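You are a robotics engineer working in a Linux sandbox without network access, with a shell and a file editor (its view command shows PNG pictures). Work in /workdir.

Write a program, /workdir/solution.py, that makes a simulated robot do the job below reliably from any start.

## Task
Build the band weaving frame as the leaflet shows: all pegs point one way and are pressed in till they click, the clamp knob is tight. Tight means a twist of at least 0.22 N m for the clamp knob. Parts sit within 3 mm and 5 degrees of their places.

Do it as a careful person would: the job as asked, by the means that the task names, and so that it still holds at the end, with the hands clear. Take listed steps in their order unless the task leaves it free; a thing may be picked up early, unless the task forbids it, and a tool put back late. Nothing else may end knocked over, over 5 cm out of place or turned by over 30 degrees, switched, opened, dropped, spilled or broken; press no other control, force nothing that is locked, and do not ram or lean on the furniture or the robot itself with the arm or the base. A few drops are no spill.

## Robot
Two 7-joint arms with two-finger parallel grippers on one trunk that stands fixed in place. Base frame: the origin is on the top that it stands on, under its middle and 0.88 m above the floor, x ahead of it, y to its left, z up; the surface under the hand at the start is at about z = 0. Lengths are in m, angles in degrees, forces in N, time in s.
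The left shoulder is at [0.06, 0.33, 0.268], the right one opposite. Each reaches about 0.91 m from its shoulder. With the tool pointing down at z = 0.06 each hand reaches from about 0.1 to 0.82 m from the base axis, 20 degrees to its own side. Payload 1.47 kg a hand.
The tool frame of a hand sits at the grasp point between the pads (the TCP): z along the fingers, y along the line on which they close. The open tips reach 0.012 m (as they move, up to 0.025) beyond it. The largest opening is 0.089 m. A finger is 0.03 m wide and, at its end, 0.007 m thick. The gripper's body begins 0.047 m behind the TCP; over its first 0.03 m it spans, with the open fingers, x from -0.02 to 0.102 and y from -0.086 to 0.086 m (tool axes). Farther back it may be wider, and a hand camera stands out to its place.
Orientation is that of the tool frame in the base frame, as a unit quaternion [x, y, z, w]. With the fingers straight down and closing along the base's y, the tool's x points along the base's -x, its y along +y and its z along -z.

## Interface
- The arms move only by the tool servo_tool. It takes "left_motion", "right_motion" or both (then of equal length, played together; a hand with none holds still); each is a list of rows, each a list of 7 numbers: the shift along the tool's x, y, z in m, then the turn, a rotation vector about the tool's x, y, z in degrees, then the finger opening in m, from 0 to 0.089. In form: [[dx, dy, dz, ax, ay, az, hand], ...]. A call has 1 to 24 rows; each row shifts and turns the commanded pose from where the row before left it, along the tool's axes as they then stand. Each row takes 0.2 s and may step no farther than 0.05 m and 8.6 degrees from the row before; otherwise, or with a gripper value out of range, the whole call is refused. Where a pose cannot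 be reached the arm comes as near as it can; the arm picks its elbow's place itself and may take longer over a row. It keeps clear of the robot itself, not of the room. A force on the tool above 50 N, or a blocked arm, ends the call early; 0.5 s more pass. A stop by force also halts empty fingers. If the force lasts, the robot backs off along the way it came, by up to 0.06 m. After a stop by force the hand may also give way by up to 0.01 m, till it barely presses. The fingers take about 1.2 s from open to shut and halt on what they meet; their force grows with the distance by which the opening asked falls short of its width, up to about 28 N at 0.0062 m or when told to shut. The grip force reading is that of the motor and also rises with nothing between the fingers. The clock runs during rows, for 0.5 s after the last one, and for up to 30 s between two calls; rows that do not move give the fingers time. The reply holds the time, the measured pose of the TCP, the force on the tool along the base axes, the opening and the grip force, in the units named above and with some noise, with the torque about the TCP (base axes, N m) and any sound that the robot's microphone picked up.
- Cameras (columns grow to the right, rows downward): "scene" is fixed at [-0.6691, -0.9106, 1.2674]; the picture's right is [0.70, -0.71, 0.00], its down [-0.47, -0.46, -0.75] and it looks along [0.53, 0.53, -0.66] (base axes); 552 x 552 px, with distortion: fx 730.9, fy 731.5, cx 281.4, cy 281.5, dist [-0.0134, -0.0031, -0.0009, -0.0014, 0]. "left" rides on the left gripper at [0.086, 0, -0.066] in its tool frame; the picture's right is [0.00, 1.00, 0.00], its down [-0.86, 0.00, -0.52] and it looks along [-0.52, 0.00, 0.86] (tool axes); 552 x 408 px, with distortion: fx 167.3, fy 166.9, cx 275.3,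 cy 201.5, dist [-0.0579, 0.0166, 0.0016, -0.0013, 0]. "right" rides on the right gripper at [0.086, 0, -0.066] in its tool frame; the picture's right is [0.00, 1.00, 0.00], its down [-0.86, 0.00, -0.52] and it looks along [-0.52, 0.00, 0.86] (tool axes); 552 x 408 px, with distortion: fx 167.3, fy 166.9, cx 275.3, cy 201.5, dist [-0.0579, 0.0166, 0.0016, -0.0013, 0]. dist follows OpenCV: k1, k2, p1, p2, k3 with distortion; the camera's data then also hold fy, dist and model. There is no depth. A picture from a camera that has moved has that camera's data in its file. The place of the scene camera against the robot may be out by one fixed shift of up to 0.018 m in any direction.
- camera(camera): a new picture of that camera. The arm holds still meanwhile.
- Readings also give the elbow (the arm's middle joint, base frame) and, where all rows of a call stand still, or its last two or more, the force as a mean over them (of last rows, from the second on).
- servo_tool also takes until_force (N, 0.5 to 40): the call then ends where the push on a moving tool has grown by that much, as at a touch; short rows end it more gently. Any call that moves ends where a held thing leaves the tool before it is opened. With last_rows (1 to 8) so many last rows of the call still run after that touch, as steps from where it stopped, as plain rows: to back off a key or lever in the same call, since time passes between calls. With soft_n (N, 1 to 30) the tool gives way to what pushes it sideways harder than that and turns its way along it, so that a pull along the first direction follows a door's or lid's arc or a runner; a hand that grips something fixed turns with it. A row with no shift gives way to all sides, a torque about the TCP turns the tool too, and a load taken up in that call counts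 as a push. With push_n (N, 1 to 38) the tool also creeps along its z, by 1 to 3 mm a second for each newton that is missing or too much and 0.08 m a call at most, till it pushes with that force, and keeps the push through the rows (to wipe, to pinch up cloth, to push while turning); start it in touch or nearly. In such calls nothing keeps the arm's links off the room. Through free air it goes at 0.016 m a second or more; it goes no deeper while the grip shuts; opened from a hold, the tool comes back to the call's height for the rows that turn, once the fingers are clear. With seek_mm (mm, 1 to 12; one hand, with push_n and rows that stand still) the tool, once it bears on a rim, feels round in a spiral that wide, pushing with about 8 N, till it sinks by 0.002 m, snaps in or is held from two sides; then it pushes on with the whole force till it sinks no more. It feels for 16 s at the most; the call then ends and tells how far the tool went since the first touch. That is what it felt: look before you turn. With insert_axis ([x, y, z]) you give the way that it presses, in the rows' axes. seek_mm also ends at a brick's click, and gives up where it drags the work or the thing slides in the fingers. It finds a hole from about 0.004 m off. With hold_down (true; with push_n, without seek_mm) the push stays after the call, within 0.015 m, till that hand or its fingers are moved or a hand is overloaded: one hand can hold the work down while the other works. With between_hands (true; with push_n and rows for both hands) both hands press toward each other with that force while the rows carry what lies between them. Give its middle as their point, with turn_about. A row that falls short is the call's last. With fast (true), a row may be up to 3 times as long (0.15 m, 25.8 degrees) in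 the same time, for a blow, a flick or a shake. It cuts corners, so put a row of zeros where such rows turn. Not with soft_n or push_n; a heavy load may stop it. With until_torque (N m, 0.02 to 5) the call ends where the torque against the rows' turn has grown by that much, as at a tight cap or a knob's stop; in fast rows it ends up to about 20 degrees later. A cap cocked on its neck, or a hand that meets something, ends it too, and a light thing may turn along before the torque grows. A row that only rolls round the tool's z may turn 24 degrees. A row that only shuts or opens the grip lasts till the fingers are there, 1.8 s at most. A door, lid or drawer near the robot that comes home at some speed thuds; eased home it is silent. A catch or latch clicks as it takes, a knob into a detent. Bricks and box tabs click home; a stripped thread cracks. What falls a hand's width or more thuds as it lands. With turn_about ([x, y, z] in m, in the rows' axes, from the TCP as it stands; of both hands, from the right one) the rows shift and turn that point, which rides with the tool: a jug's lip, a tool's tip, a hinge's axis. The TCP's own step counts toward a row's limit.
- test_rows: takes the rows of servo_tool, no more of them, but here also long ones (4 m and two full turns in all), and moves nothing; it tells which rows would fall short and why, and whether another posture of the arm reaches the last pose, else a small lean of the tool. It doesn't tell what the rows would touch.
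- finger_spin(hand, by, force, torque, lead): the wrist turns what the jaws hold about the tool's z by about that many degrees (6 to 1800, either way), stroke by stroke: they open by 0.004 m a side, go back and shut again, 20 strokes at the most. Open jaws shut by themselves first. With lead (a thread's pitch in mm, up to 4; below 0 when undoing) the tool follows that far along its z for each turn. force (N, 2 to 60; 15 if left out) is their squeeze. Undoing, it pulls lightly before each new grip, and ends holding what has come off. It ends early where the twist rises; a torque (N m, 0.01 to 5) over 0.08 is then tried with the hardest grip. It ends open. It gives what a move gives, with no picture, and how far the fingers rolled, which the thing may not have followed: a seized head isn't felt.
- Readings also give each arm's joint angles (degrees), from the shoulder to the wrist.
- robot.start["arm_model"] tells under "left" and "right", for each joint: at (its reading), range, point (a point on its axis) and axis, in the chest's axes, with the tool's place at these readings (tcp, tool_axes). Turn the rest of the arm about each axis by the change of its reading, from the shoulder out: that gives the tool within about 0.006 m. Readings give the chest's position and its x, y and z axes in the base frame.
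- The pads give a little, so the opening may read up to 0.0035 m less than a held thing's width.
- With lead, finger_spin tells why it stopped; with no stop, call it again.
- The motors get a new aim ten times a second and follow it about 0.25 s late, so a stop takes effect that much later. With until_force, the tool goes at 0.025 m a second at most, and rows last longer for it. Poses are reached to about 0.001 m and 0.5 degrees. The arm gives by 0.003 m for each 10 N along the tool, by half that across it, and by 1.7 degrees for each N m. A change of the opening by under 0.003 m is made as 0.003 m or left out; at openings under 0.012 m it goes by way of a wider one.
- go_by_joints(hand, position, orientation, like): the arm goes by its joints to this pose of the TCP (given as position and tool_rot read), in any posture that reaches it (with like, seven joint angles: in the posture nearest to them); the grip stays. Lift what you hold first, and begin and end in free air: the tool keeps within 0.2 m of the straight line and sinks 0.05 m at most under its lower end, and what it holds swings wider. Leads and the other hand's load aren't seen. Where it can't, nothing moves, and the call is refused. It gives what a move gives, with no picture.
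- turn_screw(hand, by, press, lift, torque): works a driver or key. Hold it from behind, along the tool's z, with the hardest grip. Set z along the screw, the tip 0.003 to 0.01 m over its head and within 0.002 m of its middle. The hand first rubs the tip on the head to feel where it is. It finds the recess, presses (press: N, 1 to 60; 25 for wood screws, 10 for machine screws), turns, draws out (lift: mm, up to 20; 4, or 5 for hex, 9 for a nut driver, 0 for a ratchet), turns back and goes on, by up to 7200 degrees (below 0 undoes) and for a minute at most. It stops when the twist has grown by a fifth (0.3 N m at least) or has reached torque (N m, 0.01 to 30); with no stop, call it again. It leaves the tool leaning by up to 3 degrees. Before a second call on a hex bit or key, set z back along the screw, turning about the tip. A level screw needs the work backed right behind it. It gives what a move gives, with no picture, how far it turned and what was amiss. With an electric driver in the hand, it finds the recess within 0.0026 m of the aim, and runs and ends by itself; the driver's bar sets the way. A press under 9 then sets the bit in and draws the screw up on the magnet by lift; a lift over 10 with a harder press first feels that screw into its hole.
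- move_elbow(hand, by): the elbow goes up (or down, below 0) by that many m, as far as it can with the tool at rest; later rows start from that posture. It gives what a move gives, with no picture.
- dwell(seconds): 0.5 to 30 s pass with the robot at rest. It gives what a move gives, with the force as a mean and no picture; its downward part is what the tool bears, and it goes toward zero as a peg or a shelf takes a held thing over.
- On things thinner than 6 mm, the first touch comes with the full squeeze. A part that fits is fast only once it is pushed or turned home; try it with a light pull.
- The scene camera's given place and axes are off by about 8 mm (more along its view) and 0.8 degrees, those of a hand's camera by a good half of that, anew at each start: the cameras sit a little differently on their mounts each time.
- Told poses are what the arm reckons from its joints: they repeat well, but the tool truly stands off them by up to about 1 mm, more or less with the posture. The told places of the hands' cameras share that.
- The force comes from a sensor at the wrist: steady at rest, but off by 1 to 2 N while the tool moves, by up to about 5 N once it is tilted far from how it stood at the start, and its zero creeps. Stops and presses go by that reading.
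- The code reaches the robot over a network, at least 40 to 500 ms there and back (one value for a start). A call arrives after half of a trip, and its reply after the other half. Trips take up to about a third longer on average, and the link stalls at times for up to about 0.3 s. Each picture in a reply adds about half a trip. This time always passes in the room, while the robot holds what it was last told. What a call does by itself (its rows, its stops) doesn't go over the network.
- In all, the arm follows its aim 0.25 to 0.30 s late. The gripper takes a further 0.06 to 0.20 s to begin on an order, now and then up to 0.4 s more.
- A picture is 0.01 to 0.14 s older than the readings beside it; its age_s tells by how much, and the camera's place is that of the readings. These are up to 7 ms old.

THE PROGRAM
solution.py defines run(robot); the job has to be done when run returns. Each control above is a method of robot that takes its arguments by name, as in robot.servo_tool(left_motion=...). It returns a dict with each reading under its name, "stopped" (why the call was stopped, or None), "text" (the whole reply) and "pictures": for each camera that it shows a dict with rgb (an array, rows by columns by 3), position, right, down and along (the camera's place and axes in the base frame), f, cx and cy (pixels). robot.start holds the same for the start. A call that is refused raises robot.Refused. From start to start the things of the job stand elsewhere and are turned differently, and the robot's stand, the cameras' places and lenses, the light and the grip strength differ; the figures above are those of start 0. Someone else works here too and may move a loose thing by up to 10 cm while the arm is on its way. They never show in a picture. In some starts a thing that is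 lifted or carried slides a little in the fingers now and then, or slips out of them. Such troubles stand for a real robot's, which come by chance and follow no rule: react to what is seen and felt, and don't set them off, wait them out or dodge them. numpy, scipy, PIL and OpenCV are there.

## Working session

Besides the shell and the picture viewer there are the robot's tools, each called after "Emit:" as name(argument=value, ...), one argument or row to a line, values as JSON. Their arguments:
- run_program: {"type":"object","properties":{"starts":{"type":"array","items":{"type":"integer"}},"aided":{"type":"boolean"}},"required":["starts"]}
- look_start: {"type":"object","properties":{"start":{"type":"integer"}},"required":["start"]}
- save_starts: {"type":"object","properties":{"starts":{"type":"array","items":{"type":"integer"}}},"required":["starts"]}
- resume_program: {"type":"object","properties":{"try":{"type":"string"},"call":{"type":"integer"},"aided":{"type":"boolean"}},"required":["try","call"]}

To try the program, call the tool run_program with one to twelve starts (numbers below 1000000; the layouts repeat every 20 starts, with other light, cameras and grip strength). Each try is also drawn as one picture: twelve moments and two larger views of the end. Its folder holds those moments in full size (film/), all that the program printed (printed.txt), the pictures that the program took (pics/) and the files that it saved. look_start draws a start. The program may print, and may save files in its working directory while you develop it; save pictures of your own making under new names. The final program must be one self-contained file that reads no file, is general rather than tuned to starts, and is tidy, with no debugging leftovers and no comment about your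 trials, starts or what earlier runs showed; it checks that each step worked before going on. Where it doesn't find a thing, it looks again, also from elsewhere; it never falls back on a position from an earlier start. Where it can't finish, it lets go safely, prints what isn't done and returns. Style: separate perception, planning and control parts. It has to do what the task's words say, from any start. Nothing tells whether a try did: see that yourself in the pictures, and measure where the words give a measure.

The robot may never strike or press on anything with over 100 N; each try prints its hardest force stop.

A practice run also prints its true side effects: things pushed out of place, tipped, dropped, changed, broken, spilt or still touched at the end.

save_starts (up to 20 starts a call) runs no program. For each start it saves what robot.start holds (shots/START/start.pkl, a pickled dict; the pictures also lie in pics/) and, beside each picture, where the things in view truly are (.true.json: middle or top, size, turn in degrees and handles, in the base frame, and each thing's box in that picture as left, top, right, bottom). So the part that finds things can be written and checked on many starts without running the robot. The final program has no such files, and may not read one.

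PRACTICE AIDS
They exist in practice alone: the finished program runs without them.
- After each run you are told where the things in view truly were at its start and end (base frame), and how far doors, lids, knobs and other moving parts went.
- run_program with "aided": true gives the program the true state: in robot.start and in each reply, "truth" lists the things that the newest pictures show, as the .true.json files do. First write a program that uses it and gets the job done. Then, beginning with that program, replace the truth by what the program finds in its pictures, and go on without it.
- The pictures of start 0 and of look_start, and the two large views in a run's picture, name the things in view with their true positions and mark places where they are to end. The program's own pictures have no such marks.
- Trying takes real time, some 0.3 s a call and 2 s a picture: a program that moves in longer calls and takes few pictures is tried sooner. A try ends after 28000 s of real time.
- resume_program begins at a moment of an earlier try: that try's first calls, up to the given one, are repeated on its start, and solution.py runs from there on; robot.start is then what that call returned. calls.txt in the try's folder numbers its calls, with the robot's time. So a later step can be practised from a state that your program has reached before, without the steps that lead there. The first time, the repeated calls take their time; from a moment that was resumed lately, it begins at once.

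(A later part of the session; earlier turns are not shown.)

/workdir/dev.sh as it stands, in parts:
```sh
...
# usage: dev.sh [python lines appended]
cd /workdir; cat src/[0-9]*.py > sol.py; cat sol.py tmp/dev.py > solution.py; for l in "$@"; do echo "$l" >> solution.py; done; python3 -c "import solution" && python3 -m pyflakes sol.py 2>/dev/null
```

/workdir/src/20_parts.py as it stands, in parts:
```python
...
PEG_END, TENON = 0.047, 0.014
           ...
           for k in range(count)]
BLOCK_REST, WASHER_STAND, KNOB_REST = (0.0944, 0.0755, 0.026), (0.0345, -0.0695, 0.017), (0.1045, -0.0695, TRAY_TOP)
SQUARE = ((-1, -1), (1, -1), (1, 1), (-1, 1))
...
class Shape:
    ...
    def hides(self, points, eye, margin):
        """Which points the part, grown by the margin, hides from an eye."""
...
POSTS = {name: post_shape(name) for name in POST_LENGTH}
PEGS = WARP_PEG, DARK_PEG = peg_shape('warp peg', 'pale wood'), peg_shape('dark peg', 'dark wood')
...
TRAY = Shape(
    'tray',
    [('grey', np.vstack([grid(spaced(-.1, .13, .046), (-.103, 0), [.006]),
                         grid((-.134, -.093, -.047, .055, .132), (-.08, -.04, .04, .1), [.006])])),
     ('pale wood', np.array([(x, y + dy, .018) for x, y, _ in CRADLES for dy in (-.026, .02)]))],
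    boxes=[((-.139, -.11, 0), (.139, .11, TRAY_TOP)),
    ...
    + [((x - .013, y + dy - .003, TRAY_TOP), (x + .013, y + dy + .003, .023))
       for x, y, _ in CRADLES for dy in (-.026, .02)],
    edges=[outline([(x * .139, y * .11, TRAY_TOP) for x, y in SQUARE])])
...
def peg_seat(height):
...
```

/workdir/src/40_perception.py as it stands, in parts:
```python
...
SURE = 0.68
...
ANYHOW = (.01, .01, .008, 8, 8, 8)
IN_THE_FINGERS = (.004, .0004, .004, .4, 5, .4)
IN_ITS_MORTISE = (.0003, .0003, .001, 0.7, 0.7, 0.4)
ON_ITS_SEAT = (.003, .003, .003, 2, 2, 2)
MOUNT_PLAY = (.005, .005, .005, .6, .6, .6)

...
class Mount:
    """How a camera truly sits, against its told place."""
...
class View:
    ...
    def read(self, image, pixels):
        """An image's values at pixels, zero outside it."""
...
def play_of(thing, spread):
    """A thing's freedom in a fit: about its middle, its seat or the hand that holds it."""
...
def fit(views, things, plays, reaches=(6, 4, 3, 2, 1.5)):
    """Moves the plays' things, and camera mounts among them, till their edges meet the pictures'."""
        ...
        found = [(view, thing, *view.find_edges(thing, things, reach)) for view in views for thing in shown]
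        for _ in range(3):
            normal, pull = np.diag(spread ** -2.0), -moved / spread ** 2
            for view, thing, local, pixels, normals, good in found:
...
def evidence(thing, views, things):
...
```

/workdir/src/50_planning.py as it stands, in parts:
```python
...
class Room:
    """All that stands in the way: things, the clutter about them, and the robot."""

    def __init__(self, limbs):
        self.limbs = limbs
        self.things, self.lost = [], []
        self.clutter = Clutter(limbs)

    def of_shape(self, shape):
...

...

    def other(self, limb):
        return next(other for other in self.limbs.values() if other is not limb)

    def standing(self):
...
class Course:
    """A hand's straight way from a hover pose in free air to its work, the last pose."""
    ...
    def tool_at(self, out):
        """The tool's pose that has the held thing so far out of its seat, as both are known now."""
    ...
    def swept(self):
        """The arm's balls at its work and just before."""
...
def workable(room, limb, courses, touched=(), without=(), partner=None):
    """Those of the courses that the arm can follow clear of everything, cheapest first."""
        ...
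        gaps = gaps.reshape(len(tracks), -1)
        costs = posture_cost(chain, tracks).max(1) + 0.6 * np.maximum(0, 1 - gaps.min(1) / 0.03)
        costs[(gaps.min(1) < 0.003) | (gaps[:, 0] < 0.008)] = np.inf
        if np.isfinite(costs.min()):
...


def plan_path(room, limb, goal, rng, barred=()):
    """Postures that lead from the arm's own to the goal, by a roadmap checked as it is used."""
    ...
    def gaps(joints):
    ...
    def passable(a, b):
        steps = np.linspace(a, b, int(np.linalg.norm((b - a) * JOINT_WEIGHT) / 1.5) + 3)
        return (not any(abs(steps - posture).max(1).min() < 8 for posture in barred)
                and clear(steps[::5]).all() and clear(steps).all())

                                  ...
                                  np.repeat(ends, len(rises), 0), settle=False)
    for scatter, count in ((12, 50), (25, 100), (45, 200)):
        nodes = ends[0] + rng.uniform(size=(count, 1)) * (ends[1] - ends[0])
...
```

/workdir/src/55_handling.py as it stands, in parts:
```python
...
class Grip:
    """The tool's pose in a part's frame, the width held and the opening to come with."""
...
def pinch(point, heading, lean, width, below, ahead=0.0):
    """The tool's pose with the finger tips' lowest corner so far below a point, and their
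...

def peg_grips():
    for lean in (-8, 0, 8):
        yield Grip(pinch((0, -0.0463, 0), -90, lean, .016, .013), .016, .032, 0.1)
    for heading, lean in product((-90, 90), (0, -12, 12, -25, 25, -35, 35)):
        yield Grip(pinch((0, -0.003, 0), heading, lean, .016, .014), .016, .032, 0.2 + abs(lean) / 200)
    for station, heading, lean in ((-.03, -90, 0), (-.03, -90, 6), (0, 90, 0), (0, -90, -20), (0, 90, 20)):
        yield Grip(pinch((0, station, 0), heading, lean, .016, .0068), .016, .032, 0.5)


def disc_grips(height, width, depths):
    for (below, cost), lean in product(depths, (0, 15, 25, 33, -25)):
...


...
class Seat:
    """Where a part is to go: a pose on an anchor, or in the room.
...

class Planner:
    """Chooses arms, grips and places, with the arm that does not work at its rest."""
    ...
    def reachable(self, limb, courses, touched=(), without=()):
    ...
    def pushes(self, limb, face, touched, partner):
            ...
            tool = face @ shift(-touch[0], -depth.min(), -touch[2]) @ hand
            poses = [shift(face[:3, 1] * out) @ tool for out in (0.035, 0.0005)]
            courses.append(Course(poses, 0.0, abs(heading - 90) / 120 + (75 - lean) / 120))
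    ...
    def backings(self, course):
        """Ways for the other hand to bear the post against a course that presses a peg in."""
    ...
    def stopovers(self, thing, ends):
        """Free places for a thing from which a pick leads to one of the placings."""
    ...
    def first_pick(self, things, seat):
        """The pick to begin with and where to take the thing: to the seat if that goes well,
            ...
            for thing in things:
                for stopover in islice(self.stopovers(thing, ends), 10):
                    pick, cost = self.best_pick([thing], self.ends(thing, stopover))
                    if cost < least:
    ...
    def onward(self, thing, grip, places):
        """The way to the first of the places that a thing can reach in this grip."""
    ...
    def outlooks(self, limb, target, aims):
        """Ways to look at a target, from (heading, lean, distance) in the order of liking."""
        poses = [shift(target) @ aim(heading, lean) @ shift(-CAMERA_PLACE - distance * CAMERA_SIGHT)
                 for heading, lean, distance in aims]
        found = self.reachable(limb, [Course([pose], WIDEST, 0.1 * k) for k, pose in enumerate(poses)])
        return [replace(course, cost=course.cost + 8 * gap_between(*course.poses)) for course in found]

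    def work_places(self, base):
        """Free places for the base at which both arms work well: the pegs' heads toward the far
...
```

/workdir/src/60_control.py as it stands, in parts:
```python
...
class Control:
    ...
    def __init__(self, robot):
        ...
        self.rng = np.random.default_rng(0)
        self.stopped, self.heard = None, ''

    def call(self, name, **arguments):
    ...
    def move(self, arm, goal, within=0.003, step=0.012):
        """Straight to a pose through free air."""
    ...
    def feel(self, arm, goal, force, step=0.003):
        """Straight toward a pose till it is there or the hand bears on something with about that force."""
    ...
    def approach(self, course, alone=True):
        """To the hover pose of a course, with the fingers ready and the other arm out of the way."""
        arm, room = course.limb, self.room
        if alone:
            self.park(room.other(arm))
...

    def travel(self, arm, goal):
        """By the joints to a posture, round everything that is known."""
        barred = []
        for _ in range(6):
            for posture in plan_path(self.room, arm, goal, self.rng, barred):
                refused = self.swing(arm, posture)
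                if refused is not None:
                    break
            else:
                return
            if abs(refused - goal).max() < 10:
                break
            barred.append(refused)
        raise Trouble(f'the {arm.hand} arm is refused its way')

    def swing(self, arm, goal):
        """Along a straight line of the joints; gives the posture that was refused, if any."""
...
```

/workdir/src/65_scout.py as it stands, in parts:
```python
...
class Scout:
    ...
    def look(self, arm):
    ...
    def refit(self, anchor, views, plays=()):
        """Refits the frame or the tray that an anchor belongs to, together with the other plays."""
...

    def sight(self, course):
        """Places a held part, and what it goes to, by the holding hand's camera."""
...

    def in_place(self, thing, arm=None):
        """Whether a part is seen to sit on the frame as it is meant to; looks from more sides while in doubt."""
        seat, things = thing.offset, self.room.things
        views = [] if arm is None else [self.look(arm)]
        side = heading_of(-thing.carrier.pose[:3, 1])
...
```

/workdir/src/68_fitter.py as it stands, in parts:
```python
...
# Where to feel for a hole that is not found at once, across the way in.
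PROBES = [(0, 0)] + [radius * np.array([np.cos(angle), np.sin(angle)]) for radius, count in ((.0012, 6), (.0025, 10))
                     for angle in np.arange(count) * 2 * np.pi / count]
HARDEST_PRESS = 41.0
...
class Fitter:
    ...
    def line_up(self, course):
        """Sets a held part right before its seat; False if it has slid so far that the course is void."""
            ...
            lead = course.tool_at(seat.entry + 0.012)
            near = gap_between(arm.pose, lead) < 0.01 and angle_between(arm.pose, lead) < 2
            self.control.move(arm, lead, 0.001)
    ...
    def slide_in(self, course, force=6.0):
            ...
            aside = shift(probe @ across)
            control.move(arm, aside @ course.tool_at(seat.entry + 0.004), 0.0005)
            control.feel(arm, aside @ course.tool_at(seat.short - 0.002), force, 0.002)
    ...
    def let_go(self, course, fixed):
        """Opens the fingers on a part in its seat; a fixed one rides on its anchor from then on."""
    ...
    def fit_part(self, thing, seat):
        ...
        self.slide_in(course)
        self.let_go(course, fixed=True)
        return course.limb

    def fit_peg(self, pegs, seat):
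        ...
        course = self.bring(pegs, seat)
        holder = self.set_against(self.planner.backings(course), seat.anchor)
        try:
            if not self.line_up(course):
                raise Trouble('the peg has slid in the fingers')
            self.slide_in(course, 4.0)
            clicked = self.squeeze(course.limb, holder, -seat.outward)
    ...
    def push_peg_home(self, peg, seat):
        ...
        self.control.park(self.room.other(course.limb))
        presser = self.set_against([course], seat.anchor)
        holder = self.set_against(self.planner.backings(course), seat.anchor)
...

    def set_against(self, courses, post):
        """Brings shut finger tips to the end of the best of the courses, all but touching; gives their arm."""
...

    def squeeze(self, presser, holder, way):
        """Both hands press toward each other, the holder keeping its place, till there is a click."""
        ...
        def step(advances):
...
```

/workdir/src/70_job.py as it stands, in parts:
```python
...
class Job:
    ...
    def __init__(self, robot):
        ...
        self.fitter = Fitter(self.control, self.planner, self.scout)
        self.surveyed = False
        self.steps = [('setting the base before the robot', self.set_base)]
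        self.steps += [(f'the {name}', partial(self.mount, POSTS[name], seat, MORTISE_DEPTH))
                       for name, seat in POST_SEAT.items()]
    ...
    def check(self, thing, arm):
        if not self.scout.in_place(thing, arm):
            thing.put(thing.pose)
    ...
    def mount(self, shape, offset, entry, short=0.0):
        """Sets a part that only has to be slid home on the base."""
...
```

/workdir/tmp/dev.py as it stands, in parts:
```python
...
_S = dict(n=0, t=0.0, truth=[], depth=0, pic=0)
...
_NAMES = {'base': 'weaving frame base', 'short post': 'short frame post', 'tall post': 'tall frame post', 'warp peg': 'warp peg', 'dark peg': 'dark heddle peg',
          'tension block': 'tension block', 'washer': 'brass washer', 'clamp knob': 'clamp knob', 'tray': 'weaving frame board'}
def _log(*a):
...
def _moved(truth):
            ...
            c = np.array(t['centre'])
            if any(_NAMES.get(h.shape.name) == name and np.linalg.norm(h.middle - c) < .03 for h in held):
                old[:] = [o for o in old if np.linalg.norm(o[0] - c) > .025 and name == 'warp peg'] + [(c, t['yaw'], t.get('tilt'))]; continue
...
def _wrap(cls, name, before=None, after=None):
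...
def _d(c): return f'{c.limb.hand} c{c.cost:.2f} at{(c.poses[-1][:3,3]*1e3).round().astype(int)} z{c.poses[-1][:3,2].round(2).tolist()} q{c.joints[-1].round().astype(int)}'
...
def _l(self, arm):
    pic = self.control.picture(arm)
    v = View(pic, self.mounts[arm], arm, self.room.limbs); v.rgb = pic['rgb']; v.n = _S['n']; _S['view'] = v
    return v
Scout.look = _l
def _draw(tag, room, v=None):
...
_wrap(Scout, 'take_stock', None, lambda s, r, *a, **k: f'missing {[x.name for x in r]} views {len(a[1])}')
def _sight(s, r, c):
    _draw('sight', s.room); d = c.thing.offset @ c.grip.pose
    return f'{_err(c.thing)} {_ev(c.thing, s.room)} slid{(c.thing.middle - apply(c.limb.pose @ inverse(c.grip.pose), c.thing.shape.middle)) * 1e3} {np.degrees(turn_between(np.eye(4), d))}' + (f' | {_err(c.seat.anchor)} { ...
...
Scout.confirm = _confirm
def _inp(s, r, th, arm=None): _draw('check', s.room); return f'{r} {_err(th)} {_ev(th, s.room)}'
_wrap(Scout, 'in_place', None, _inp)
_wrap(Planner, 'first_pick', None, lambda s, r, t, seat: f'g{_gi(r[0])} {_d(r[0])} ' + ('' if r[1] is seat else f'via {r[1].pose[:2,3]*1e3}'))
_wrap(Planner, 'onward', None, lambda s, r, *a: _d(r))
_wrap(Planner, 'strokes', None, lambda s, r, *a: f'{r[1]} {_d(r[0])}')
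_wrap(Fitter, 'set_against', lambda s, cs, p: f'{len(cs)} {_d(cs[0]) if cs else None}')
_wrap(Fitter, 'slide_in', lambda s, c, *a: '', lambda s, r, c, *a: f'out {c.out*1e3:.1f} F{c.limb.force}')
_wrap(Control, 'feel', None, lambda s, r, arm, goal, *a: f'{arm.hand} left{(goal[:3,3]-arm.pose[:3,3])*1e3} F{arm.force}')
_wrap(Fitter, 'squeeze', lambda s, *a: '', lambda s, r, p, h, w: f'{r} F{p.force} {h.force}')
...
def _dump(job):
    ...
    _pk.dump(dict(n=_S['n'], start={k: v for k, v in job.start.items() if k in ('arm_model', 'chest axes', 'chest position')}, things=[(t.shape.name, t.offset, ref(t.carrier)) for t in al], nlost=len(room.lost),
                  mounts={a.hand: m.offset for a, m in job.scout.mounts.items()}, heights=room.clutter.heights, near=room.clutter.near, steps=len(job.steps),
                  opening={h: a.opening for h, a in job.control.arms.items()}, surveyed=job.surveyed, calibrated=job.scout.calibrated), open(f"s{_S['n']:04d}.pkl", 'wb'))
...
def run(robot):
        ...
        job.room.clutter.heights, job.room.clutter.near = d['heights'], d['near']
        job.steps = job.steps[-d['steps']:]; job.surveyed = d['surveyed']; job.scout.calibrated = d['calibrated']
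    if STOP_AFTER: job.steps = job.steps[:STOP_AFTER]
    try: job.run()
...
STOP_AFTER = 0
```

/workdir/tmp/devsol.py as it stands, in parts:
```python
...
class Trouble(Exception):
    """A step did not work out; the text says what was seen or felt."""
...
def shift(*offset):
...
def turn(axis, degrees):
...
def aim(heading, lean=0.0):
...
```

```bash
cd /workdir && python3 - <<'E'
def sub(p, *pairs):
    s=open(p).read()
    for a,b in pairs:
        assert a in s, (p,a)
        s=s.replace(a,b)
    open(p,'w').write(s)
def between(p,a,b,new):
    s=open(p).read(); i=s.index(a); j=s.index(b,i) if b else len(s); open(p,'w').write(s[:i]+new+s[j:])
open('tmp/ed.py','w').write('''def sub(p, *pairs):
    p='/workdir/'+p; s=open(p).read()
    for a,b in pairs:
        assert a in s, (p,a)
        s=s.replace(a,b)
    open(p,'w').write(s)
def between(p,a,b,new):
    p='/workdir/'+p; s=open(p).read(); i=s.index(a); j=s.index(b,i) if b else len(s); open(p,'w').write(s[:i]+new+s[j:])
''')
sub('src/20_parts.py',("for dy in (-.026, .02)]))]","for dy in CHEEKS]))]"),("for dy in (-.026, .02)],","for dy in CHEEKS],"),
    ("BLOCK_REST, WASHER_STAND, KNOB_REST =","CHEEKS = (-0.03, 0.02)\nBLOCK_REST, WASHER_STAND, KNOB_REST ="))
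sub('src/40_perception.py',("IN_THE_FINGERS = (.004, .0004, .004, .4, 5, .4)","IN_THE_FINGERS = (.004, .001, .004, .6, 5, .6)"),
    ("MOUNT_PLAY = ","BETWEEN_THE_ARMS = (.0012, .0012, .0012, .2, .2, .2)\nMOUNT_PLAY = "))
sub('src/50_planning.py',("        self.things, self.lost = [], []\n","        self.things, self.lost = [], []\n        self.shunned = {limb: np.empty((0, 7)) for limb in limbs.values()}\n"),
    ("        costs[(gaps.min(1) < 0.003)","        costs += 0.8 * (abs(tracks[:, -1:] - room.shunned[limb]).max(2) < 12).sum(1)\n        costs[(gaps.min(1) < 0.003)"),
    ("0.6 * np.maximum(0, 1 - gaps.min(1) / 0.03)","1.2 * np.maximum(0, 1 - gaps.min(1) / 0.03) ** 1.5"),
    ("for scatter, count in ((12, 50), (25, 100), (45, 200)):","for scatter, count in [(12, 50), (25, 100)] + [(18, 200), (35, 200)] * 4:"),
    ('"""All that stands in the way: things, the clutter about them, and the robot."""','''"""All that stands in the way: things, the clutter about them, and the robot.

    Postures at which an arm has had trouble are shunned from then on.
    """'''))
between('src/55_handling.py','def peg_grips','def disc_grips','''def peg_grips():
    for lean in (0, 6):
        yield Grip(pinch((0, -0.051, 0), -90, lean, .016, .013), .016, .032, 0.5)
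    for heading, lean in product((-90, 90), (0, -12, 12, -25, 25, -35, 35)):
        yield Grip(pinch((0, -0.005, 0), heading, lean, .016, .014), .016, .032, 0.2 + abs(lean) / 200)
    for station, heading, lean in ((-.03, -90, 0), (-.03, -90, 6), (0, 90, 0), (0, -90, -20), (0, 90, 20)):
        yield Grip(pinch((0, station, 0), heading, lean, .016, .0068), .016, .032, 0.5)


''')
sub('src/55_handling.py',("for out in (0.035, 0.0005)]","for out in (0.035, 0.0015)]"),
    ("islice(self.stopovers(thing, ends), 10):\n","islice(self.stopovers(thing, ends), 10 if best else 60):\n"),
    ("    def work_places(",'''    def side_views(self, course):
        """Ways for the other hand to look along the closing line of a course's fingers at its seat."""
        seat, shape, worker = course.seat, course.thing.shape, course.swept()
        lead = shift(seat.outward * (seat.entry + 0.012)) @ seat.pose
        ends = apply(lead, [(0, PEG_END, 0), (0, -PEG_END, 0)] if shape in PEGS else [(0, 0, 0), shape.middle])
        marks = np.vstack([ends, ends[0] - seat.outward * 0.011])
        closing, courses = course.poses[-1][:3, 1], []
        for aside, lean, distance in product((0, 25, -25, 50, -50, 180, 155, -155, 130, -130), (25, 40, 55), (.17, .23)):
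            pose = outlook(ends[0], heading_of(closing) + aside, lean, distance)
            eye = apply(pose, CAMERA_PLACE)
            enter, leave = ball_passage(marks[:, None] - worker[:, :3], (eye - marks)[:, None], worker[:, 3])
            hidden = (np.maximum(enter, 0) < np.minimum(leave, 1)).any(1)
            for thing in self.room.standing():
                back = inverse(thing.pose)
                hidden |= thing.shape.hides(apply(back, marks), apply(back, eye), 0.0)
            cost = hidden @ (1.5, 0.5, 0.5) + 2 * (1 - abs(unit(eye - ends[0]) @ closing)) + 4 * distance
            courses.append(Course([pose], WIDEST, cost))
        found = workable(self.room, self.room.other(course.limb), courses, partner=worker + (0, 0, 0, 0.01))
        return sorted(found, key=lambda way: way.cost + 12 * gap_between(*way.poses))

    def work_places('''),
    ('''        poses = [shift(target) @ aim(heading, lean) @ shift(-CAMERA_PLACE - distance * CAMERA_SIGHT)
                 for heading, lean, distance in aims]
        found = self.reachable(limb, [Course([pose], WIDEST, 0.1 * k) for k, pose in enumerate(poses)])
''','''        found = self.reachable(limb, [Course([outlook(target, *way)], WIDEST, 0.1 * k) for k, way in enumerate(aims)])
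'''),
    ("class Planner:",'''def outlook(target, heading, lean, distance):
    """The pose of a hand whose camera looks at a target from that distance."""
    return shift(target) @ aim(heading, lean) @ shift(-CAMERA_PLACE - distance * CAMERA_SIGHT)


class Planner:'''))
sub('src/60_control.py',("        self.stopped, self.heard = None, ''\n","        self.stopped, self.heard, self.course = None, '', None\n"),
    ("        arm, room = course.limb, self.room\n        if alone:","        arm, room, self.course = course.limb, self.room, course\n        if alone:"))
between('src/60_control.py','    def travel(','    def swing(','''    def travel(self, arm, goal):
        """By the joints to a posture, round everything that is known."""
        barred = []
        for _ in range(8):
            for posture in plan_path(self.room, arm, goal, self.rng, barred):
                refused = self.swing(arm, posture)
                if refused is not None:
                    break
            else:
                return
            barred.append((arm.joints + refused) / 2)
        raise Trouble(f'the {arm.hand} arm is refused its way')

''')
sub('src/50_planning.py',("abs(steps - posture).max(1).min() < 8 for","abs(steps - posture).max(1).min() < 5 for"))
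between('src/65_scout.py','    def sight(','    def in_place(','''    def watch(self, course):
        """Takes the other hand's camera to the side of a course; gives that arm, if it gets there."""
        for way in self.planner.side_views(course)[:1]:
            self.control.approach(way, alone=False)
            return way.limb
        return None

    def sight(self, course, watcher):
        """Places a held part, and what it goes to, by the holding hand's camera and the watcher's."""
        thing, views, things = course.thing, [self.look(course.limb)], self.room.things
        was, plays = thing.offset, [play_of(thing, IN_THE_FINGERS)]
        if watcher is not None:
            views.append(self.look(watcher))
            views[1].mount = Mount(views[1].mount.offset)
            plays.append((views[1].mount, None, BETWEEN_THE_ARMS))
        if course.seat.anchor is None:
            fit(views, things, plays)
        else:
            self.refit(course.seat.anchor, views, plays)
        best, seen = thing.offset, evidence(thing, views, things)
        if seen.found < 0.85 * seen.sought:
            most = seen.weight + 4
            for across, along, tilt in product((-0.008, 0, 0.008), (0, 0.008), range(-30, 31, 10)):
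                thing.offset = shift(across, 0, along) @ turn('y', tilt) @ was
                fit(views, things, plays[:1])
                seen = evidence(thing, views, things)
                if seen.agreement > SURE and seen.weight > most:
                    best, most = thing.offset, seen.weight
        thing.offset = best

''')
sub('src/65_scout.py',("    def in_place(self, thing, arm=None):","    def in_place(self, thing, arms=()):"),("views = [] if arm is None else [self.look(arm)]","views = [self.look(arm) for arm in arms]"))
sub('src/68_fitter.py',('''PROBES = [(0, 0)] + [radius * np.array([np.cos(angle), np.sin(angle)]) for radius, count in ((.0012, 6), (.0025, 10))
                     for angle in np.arange(count) * 2 * np.pi / count]''','''PROBES = [0.00055 * np.sqrt(max(k - 1, 0)) * np.array([np.cos(2.4 * k), np.sin(2.4 * k)]) for k in range(22)]'''),
    ('''        for _ in range(3):
            self.scout.sight(course)''','''        watcher = None if seat.anchor is None or seat.anchor.shape is TRAY else self.scout.watch(course)
        for _ in range(3):
            self.scout.sight(course, watcher)'''),
    ("course.tool_at(seat.entry + 0.004), 0.0005)","course.tool_at(seat.entry + 0.004), 0.0008)"),
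    ("near = gap_between(arm.pose, lead) < 0.01 and","near = gap_between(arm.pose, lead) < 0.012 and"),
    ('''        holder = self.set_against(self.planner.backings(course), seat.anchor)
        try:
            if not self.line_up(course):
                raise Trouble('the peg has slid in the fingers')
''','''        holder = self.set_against(self.planner.backings(course))
        try:
'''),
    ("self.set_against([course], seat.anchor)","self.set_against([course])"),("self.set_against(self.planner.backings(course), seat.anchor)","self.set_against(self.planner.backings(course))"),
    ("        self.let_go(course, fixed=True)\n        return course.limb\n","        self.let_go(course, fixed=True)\n        return course.limb\n"))
between('src/68_fitter.py','    def set_against(','    def squeeze(','''    def set_against(self, courses):
        """Brings shut finger tips to the end of the best of the courses, all but touching; gives their arm."""
        if not courses:
            raise Trouble('there is no room to bear the post')
        course = courses[0]
        self.control.approach(course, alone=False)
        self.control.move(course.limb, course.poses[1])
        self.control.feel(course.limb, course.poses[-1], 4, 0.003)
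        return course.limb

''')
sub('src/70_job.py',("self.scout.in_place(thing, arm):","self.scout.in_place(thing, [arm] if arm else []):"),
    ("                self.surveyed = False\n        return False","                self.surveyed = False\n                self.room.shun(self.control.course)\n        return False"))
sub('src/50_planning.py',("    def other(self, limb):",'''    def shun(self, course):
        if course is not None:
            self.shunned[course.limb] = np.vstack([self.shunned[course.limb], course.joints[-1]])

    def other(self, limb):'''))
sub('tmp/dev.py',("""def _sight(s, r, c):
    _draw('sight', s.room);""","""def _sight(s, r, c, w):
    vs = _S['views'][-2 if w else -1:]
    for v in vs: _draw('sight', s.room, v)
    _log('   views', [(f'{e.found}/{e.sought}') for e in (evidence(c.thing, [v], s.room.things) for v in vs)], 'side mount', (inverse(s.mounts[w].offset) @ vs[-1].mount.offset)[:3, 3] * 1e3 if w else '');"""),
    ("_S['view'] = v\n","_S['view'] = v; _S['views'] = _S.get('views', [])[-3:] + [v]\n"),
    ("def _inp(s, r, th, arm=None)","def _inp(s, r, th, arm=())"),
    ("lambda s, cs, p: f'{len(cs)}","lambda s, cs: f'{len(cs)}"),
    ("_wrap(Planner, 'onward'","_wrap(Planner, 'side_views', None, lambda s, r, *a: f'{len(r)} {_d(r[0]) if r else None}')\n_wrap(Planner, 'onward'"),
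    ("lambda s, r, arm, goal, *a: f'{arm.hand} left{(goal[:3,3]-arm.pose[:3,3])*1e3} F{arm.force}')","lambda s, r, arm, goal, *a: f'{arm.hand} left{(goal[:3,3]-arm.pose[:3,3])*1e3} F{arm.force}')"),
    ("if any(_NAMES.get(h.shape.name) == name and np.linalg.norm(h.middle - c) < .03 for h in held):","if any(_NAMES.get(h.shape.name) == name and (name != 'warp peg' or np.linalg.norm(h.middle - c) < .03 or c[2] > .26) for h in held):"),
    ("    if STOP_AFTER: job.steps","    job.room.shunned = {a: np.empty((0, 7)) for a in job.control.arms.values()}\n    if STOP_AFTER: job.steps"))
E
sed -i '/job.room.shunned = {a/d' tmp/dev.py; ./dev.sh; cd tmp; cat > t8.py <<'E'
from t7 import *
for d,sn in (('027_start1',114),('027_start1',206),('027_start1',232),('027_start17',117),('027_start17',283),('027_start4',98)):
    job,rec=state(d,sn,sn); P=job.planner; room=job.room; S=pickle.load(open(f'/workdir/runs/{d}/s{sn:04d}.pkl','rb')); name,step=job.steps[-S['steps']]; print('==',d,name)
    if 'peg' in name:
        seat=M.Seat(M.peg_seat(.058),room.of_shape(M.POSTS['short post'])[0],M.TENON,.003,(0,-1,0)); th=room.of_shape(M.WARP_PEG)
    else: seat=M.Seat(step.args[1],job.base,.032); th=room.of_shape(step.args[0])
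    pick,place=P.first_pick(th,seat)
    if place is not seat: continue
    t=pick.thing; t.carrier=pick.limb; t.offset=M.inverse(pick.grip.pose); c=P.onward(t,pick.grip,[seat]); P.side_views(c)
E
python3 t8.py
```

```text
== 027_start1 the tension block
first_pick -> g5 left c0.00 at[345 216  56] z[-0.0, 0.0, -1.0] q[ 20 -10   1 162   1  29  22]  [1.3s]
onward -> left c0.00 at[ 289 -152   90] z[-0.0, 0.0, -1.0] q[  65   22    0  112    0   46 -106] [0.0s]
side_views -> 2 right c3.11 at[ 307 -258  231] z[-0.14, 0.81, -0.57] q[-25 -25   1 151  43  92  42] [0.6s]
== 027_start1 the washer
first_pick -> g2 left c0.17 at[204 272  39] z[-0.37, 0.2, -0.91] q[ 24 -17   1 170  -2  52  -3]  [2.7s]
onward -> left c0.00 at[ 292 -155  107] z[-0.27, 0.32, -0.91] q[62 41  0 77  5 86 11] [0.1s]
side_views -> 4 right c1.87 at[ 183 -133  255] z[0.81, -0.14, -0.57] q[106 -43   2 160 -45  95 -53] [0.6s]
== 027_start1 the clamp knob
first_pick -> g2 left c0.17 at[205 204  40] z[-0.42, -0.01, -0.91] q[ 28 -13   1 166  17  50  17]  [2.8s]
onward -> left c0.00 at[ 292 -156  125] z[-0.27, 0.33, -0.91] q[62 40  0 76  5 89 11] [0.1s]
side_views -> 4 right c1.84 at[ 183 -133  263] z[0.81, -0.15, -0.57] q[106 -44   2 159 -45  96 -54] [0.6s]
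== 027_start17 the tension block
first_pick -> g0 left c0.00 at[299 149  43] z[-0.06, 0.08, -1.0] q[ 37  -6   1 159  -3  33 -13]  [1.1s]
onward -> left c0.00 at[ 323 -202   89] z[-0.0, -0.0, -1.0] q[64 32  0 96  0 52 88] [0.0s]
side_views -> 3 right c3.78 at[ 323 -309  230] z[0.0, 0.82, -0.57] q[-35 -22   0 149  42  92  41] [0.6s]
== 027_start17 the clamp knob
first_pick -> g1 left c0.10 at[212 199  38] z[-0.22, 0.13, -0.97] q[ 38 -17   1 170   4  43   6]  [2.8s]
onward -> left c0.00 at[ 324 -204  123] z[-0.11, 0.24, -0.97] q[64 44  0 69  0 82 -1] [0.1s]
side_views -> 3 right c1.77 at[ 226 -156  263] z[0.74, -0.35, -0.57] q[ 92 -39   2 156 -45  95 -52] [0.5s]
== 027_start4 the tension block
first_pick -> g0 right c0.00 at[345 311  55] z[0.0, -0.0, -1.0] q[  66   60    0   53    0   67 -118]  [1.1s]
onward -> right c0.00 at[291 -61  90] z[-0.0, -0.0, -1.0] q[ 48  -8   1 151   0  37  39] [0.0s]
side_views -> 4 left c3.19 at[273  45 231] z[0.14, -0.81, -0.57] q[ 41 -47   3 171  79  32  82] [0.6s]
```

```bash
cd /workdir/tmp && python3 - <<'E'
from ed import *
between('src/55_handling.py','    def side_views(','    def work_places(','''    def side_views(self, course):
        """Ways for the other hand to look along the closing line of a course's fingers at its seat."""
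        seat, shape, worker = course.seat, course.thing.shape, course.swept()
        lead = shift(seat.outward * (seat.entry + 0.012)) @ seat.pose
        tip, tail = apply(lead, [(0, PEG_END, 0), (0, -PEG_END, 0)] if shape in PEGS else [(0, 0, 0), shape.middle])
        marks, closing = np.array([tip, tail, tip - seat.outward * 0.011]), course.poses[-1][:3, 1]
        hands, courses = [aim(*way) for way in product(range(0, 360, 30), (0, 25, 50))], []
        for side, rise, distance in product(range(0, 360, 18), (20, 35, 50, 65), (0.16, 0.22, 0.29)):
            toward = (turn('z', heading_of(closing) + side) @ turn('y', -rise))[:3, 0]
            eye = tip + distance * toward
            enter, leave = ball_passage(marks[:, None] - worker[:, :3], (eye - marks)[:, None], worker[:, 3])
            hidden = (np.maximum(enter, 0) < np.minimum(leave, 1)).any(1)
            for thing in self.room.standing():
                if thing.rides_on(seat.anchor.carrier or seat.anchor):
                    back = inverse(thing.pose)
                    hidden |= thing.shape.hides(apply(back, marks), apply(back, eye), 0.0)
            cost = hidden @ (2, 0.5, 0.5) + 3 * (1 - abs(toward @ closing)) + 6 * distance
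            for hand in hands:
                x, y, z = -toward @ hand[:3, :3]
                if -0.6 * z < x < 0.12 * z and abs(y) < 0.55:
                    courses.append(Course([shift(eye) @ hand @ shift(-CAMERA_PLACE)], WIDEST, cost + abs(y) / 2))
        courses.sort(key=lambda way: way.cost)
        found = []
        for first in range(0, len(courses), 200):
            if not found or found[0].cost > courses[first].cost + 0.3:
                found += workable(self.room, self.room.other(course.limb), courses[first:first + 200],
                                  partner=worker + (0, 0, 0, 0.01))
                found = sorted((way for way in found if gap_between(*way.poses) < 0.01), key=lambda way: way.cost)
        return found

''')
sub('tmp/dev.py',("steps=len(job.steps),","step=job.steps[0][0],"),("job.steps = job.steps[-d['steps']:];","job.steps = job.steps[[n for n, _ in job.steps].index(d['step']) if 'step' in d else 5 - d['steps']:];"))
sub('tmp/t8.py',("job.steps[-S['steps']]","job.steps[5-S['steps']]"),("P.side_views(c)","""w=P.side_views(c)
    if w:
        eye=M.apply(w[0].poses[-1],M.CAMERA_PLACE); tip=M.apply(seat.pose,(0,.047,0) if 'peg' in name else (0,0,.044)); print('    eye',(eye-tip)*1e3, 'closing',c.poses[-1][:3,1])"""))
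E
python3 t8.py
```

```text
== 027_start1 the short post
first_pick -> g3 left c0.53 at[ 246 -232   31] z[-0.42, -0.05, -0.91] q[  64   44    0   88   27   60 -125]  [1.1s]
onward -> left c0.61 at[291 -45 157] z[-0.89, -0.15, -0.42] q[ 36  34  -1  97  41 102  33] [0.0s]
side_views -> 30 right c2.26 at[ 192 -135  223] z[-0.38, 0.66, -0.64] q[ 11 -47  -2 165  45  86  57] [1.7s]
    eye [ -26.2 -178.3  126.2] closing [ 0.2 -1.  -0. ]
== 027_start1 the tall post
first_pick -> g6 right c0.10 at[ 319 -317   31] z[-0.48, -0.08, -0.87] q[  4   7   1 146  -3  56  -2]  [1.1s]
onward -> right c0.02 at[268  89 181] z[-0.86, -0.15, -0.48] q[  46   41    0   78   34  113 -146] [0.0s]
side_views -> 34 left c2.65 at[286 249 196] z[0.0, -0.77, -0.64] q[-25 -38   1 163  45  83  48] [3.1s]
    eye [ 38.4 269.8  99.2] closing [-0.2  1.   0. ]
== 027_start1 peg 1 of the short post
first_pick -> g4 right c0.26 at[320 289  39] z[0.21, 0.0, -0.98] q[  71   49   -2   77  -13   50 -102]  [4.7s]
onward -> right c0.00 at[327 -40 100] z[-0.2, -0.03, -0.98] q[ 44   4   0 134   9  53  29] [0.8s]
side_views -> 16 left c2.18 at[333 118 209] z[0.0, -0.77, -0.64] q[ 11 -31   1 160  62  59  64] [1.2s]
    eye [ 66.  273.8  99.2] closing [ 0.2 -1.  -0. ]
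== 027_start17 the short postTraceback (most recent call last):
  File "/workdir/tmp/t8.py", line 7, in <module>
    pick,place=P.first_pick(th,seat)
               ~~~~~~~~~~~~^^^^^^^^^
  File "/workdir/tmp/devsol.py", line 2286, in g
    try: r = f(self, *a, **k)
             ~^^^^^^^^^^^^^^^
  File "/workdir/tmp/devsol.py", line 1453, in first_pick
    raise Trouble(f'no hand can bring the {things[0].shape.name} to its place')
devsol.Trouble: no hand can bring the short post to its place
```

```bash
cd /workdir; ls; wc -l src/*.py; ls runs | tail -20
```

```text
build.sh
dev.sh
pics
runs
shots
sol.py
solution.py
src
start0
tmp
    18 src/00_head.py
   115 src/10_geometry.py
   217 src/20_parts.py
   159 src/30_body.py
   453 src/40_perception.py
   270 src/50_planning.py
   293 src/55_handling.py
   159 src/60_control.py
   201 src/65_scout.py
   221 src/68_fitter.py
   121 src/70_job.py
  2227 total
021_start17
021_start18
021_start4
021_start7
021_start9
022_start4
023_start1
024_start1
025_start1
025_start14
025_start18
025_start4
026_start0
026_start1
026_start17
026_start4
027_start1
027_start17
027_start4
028_start1
```

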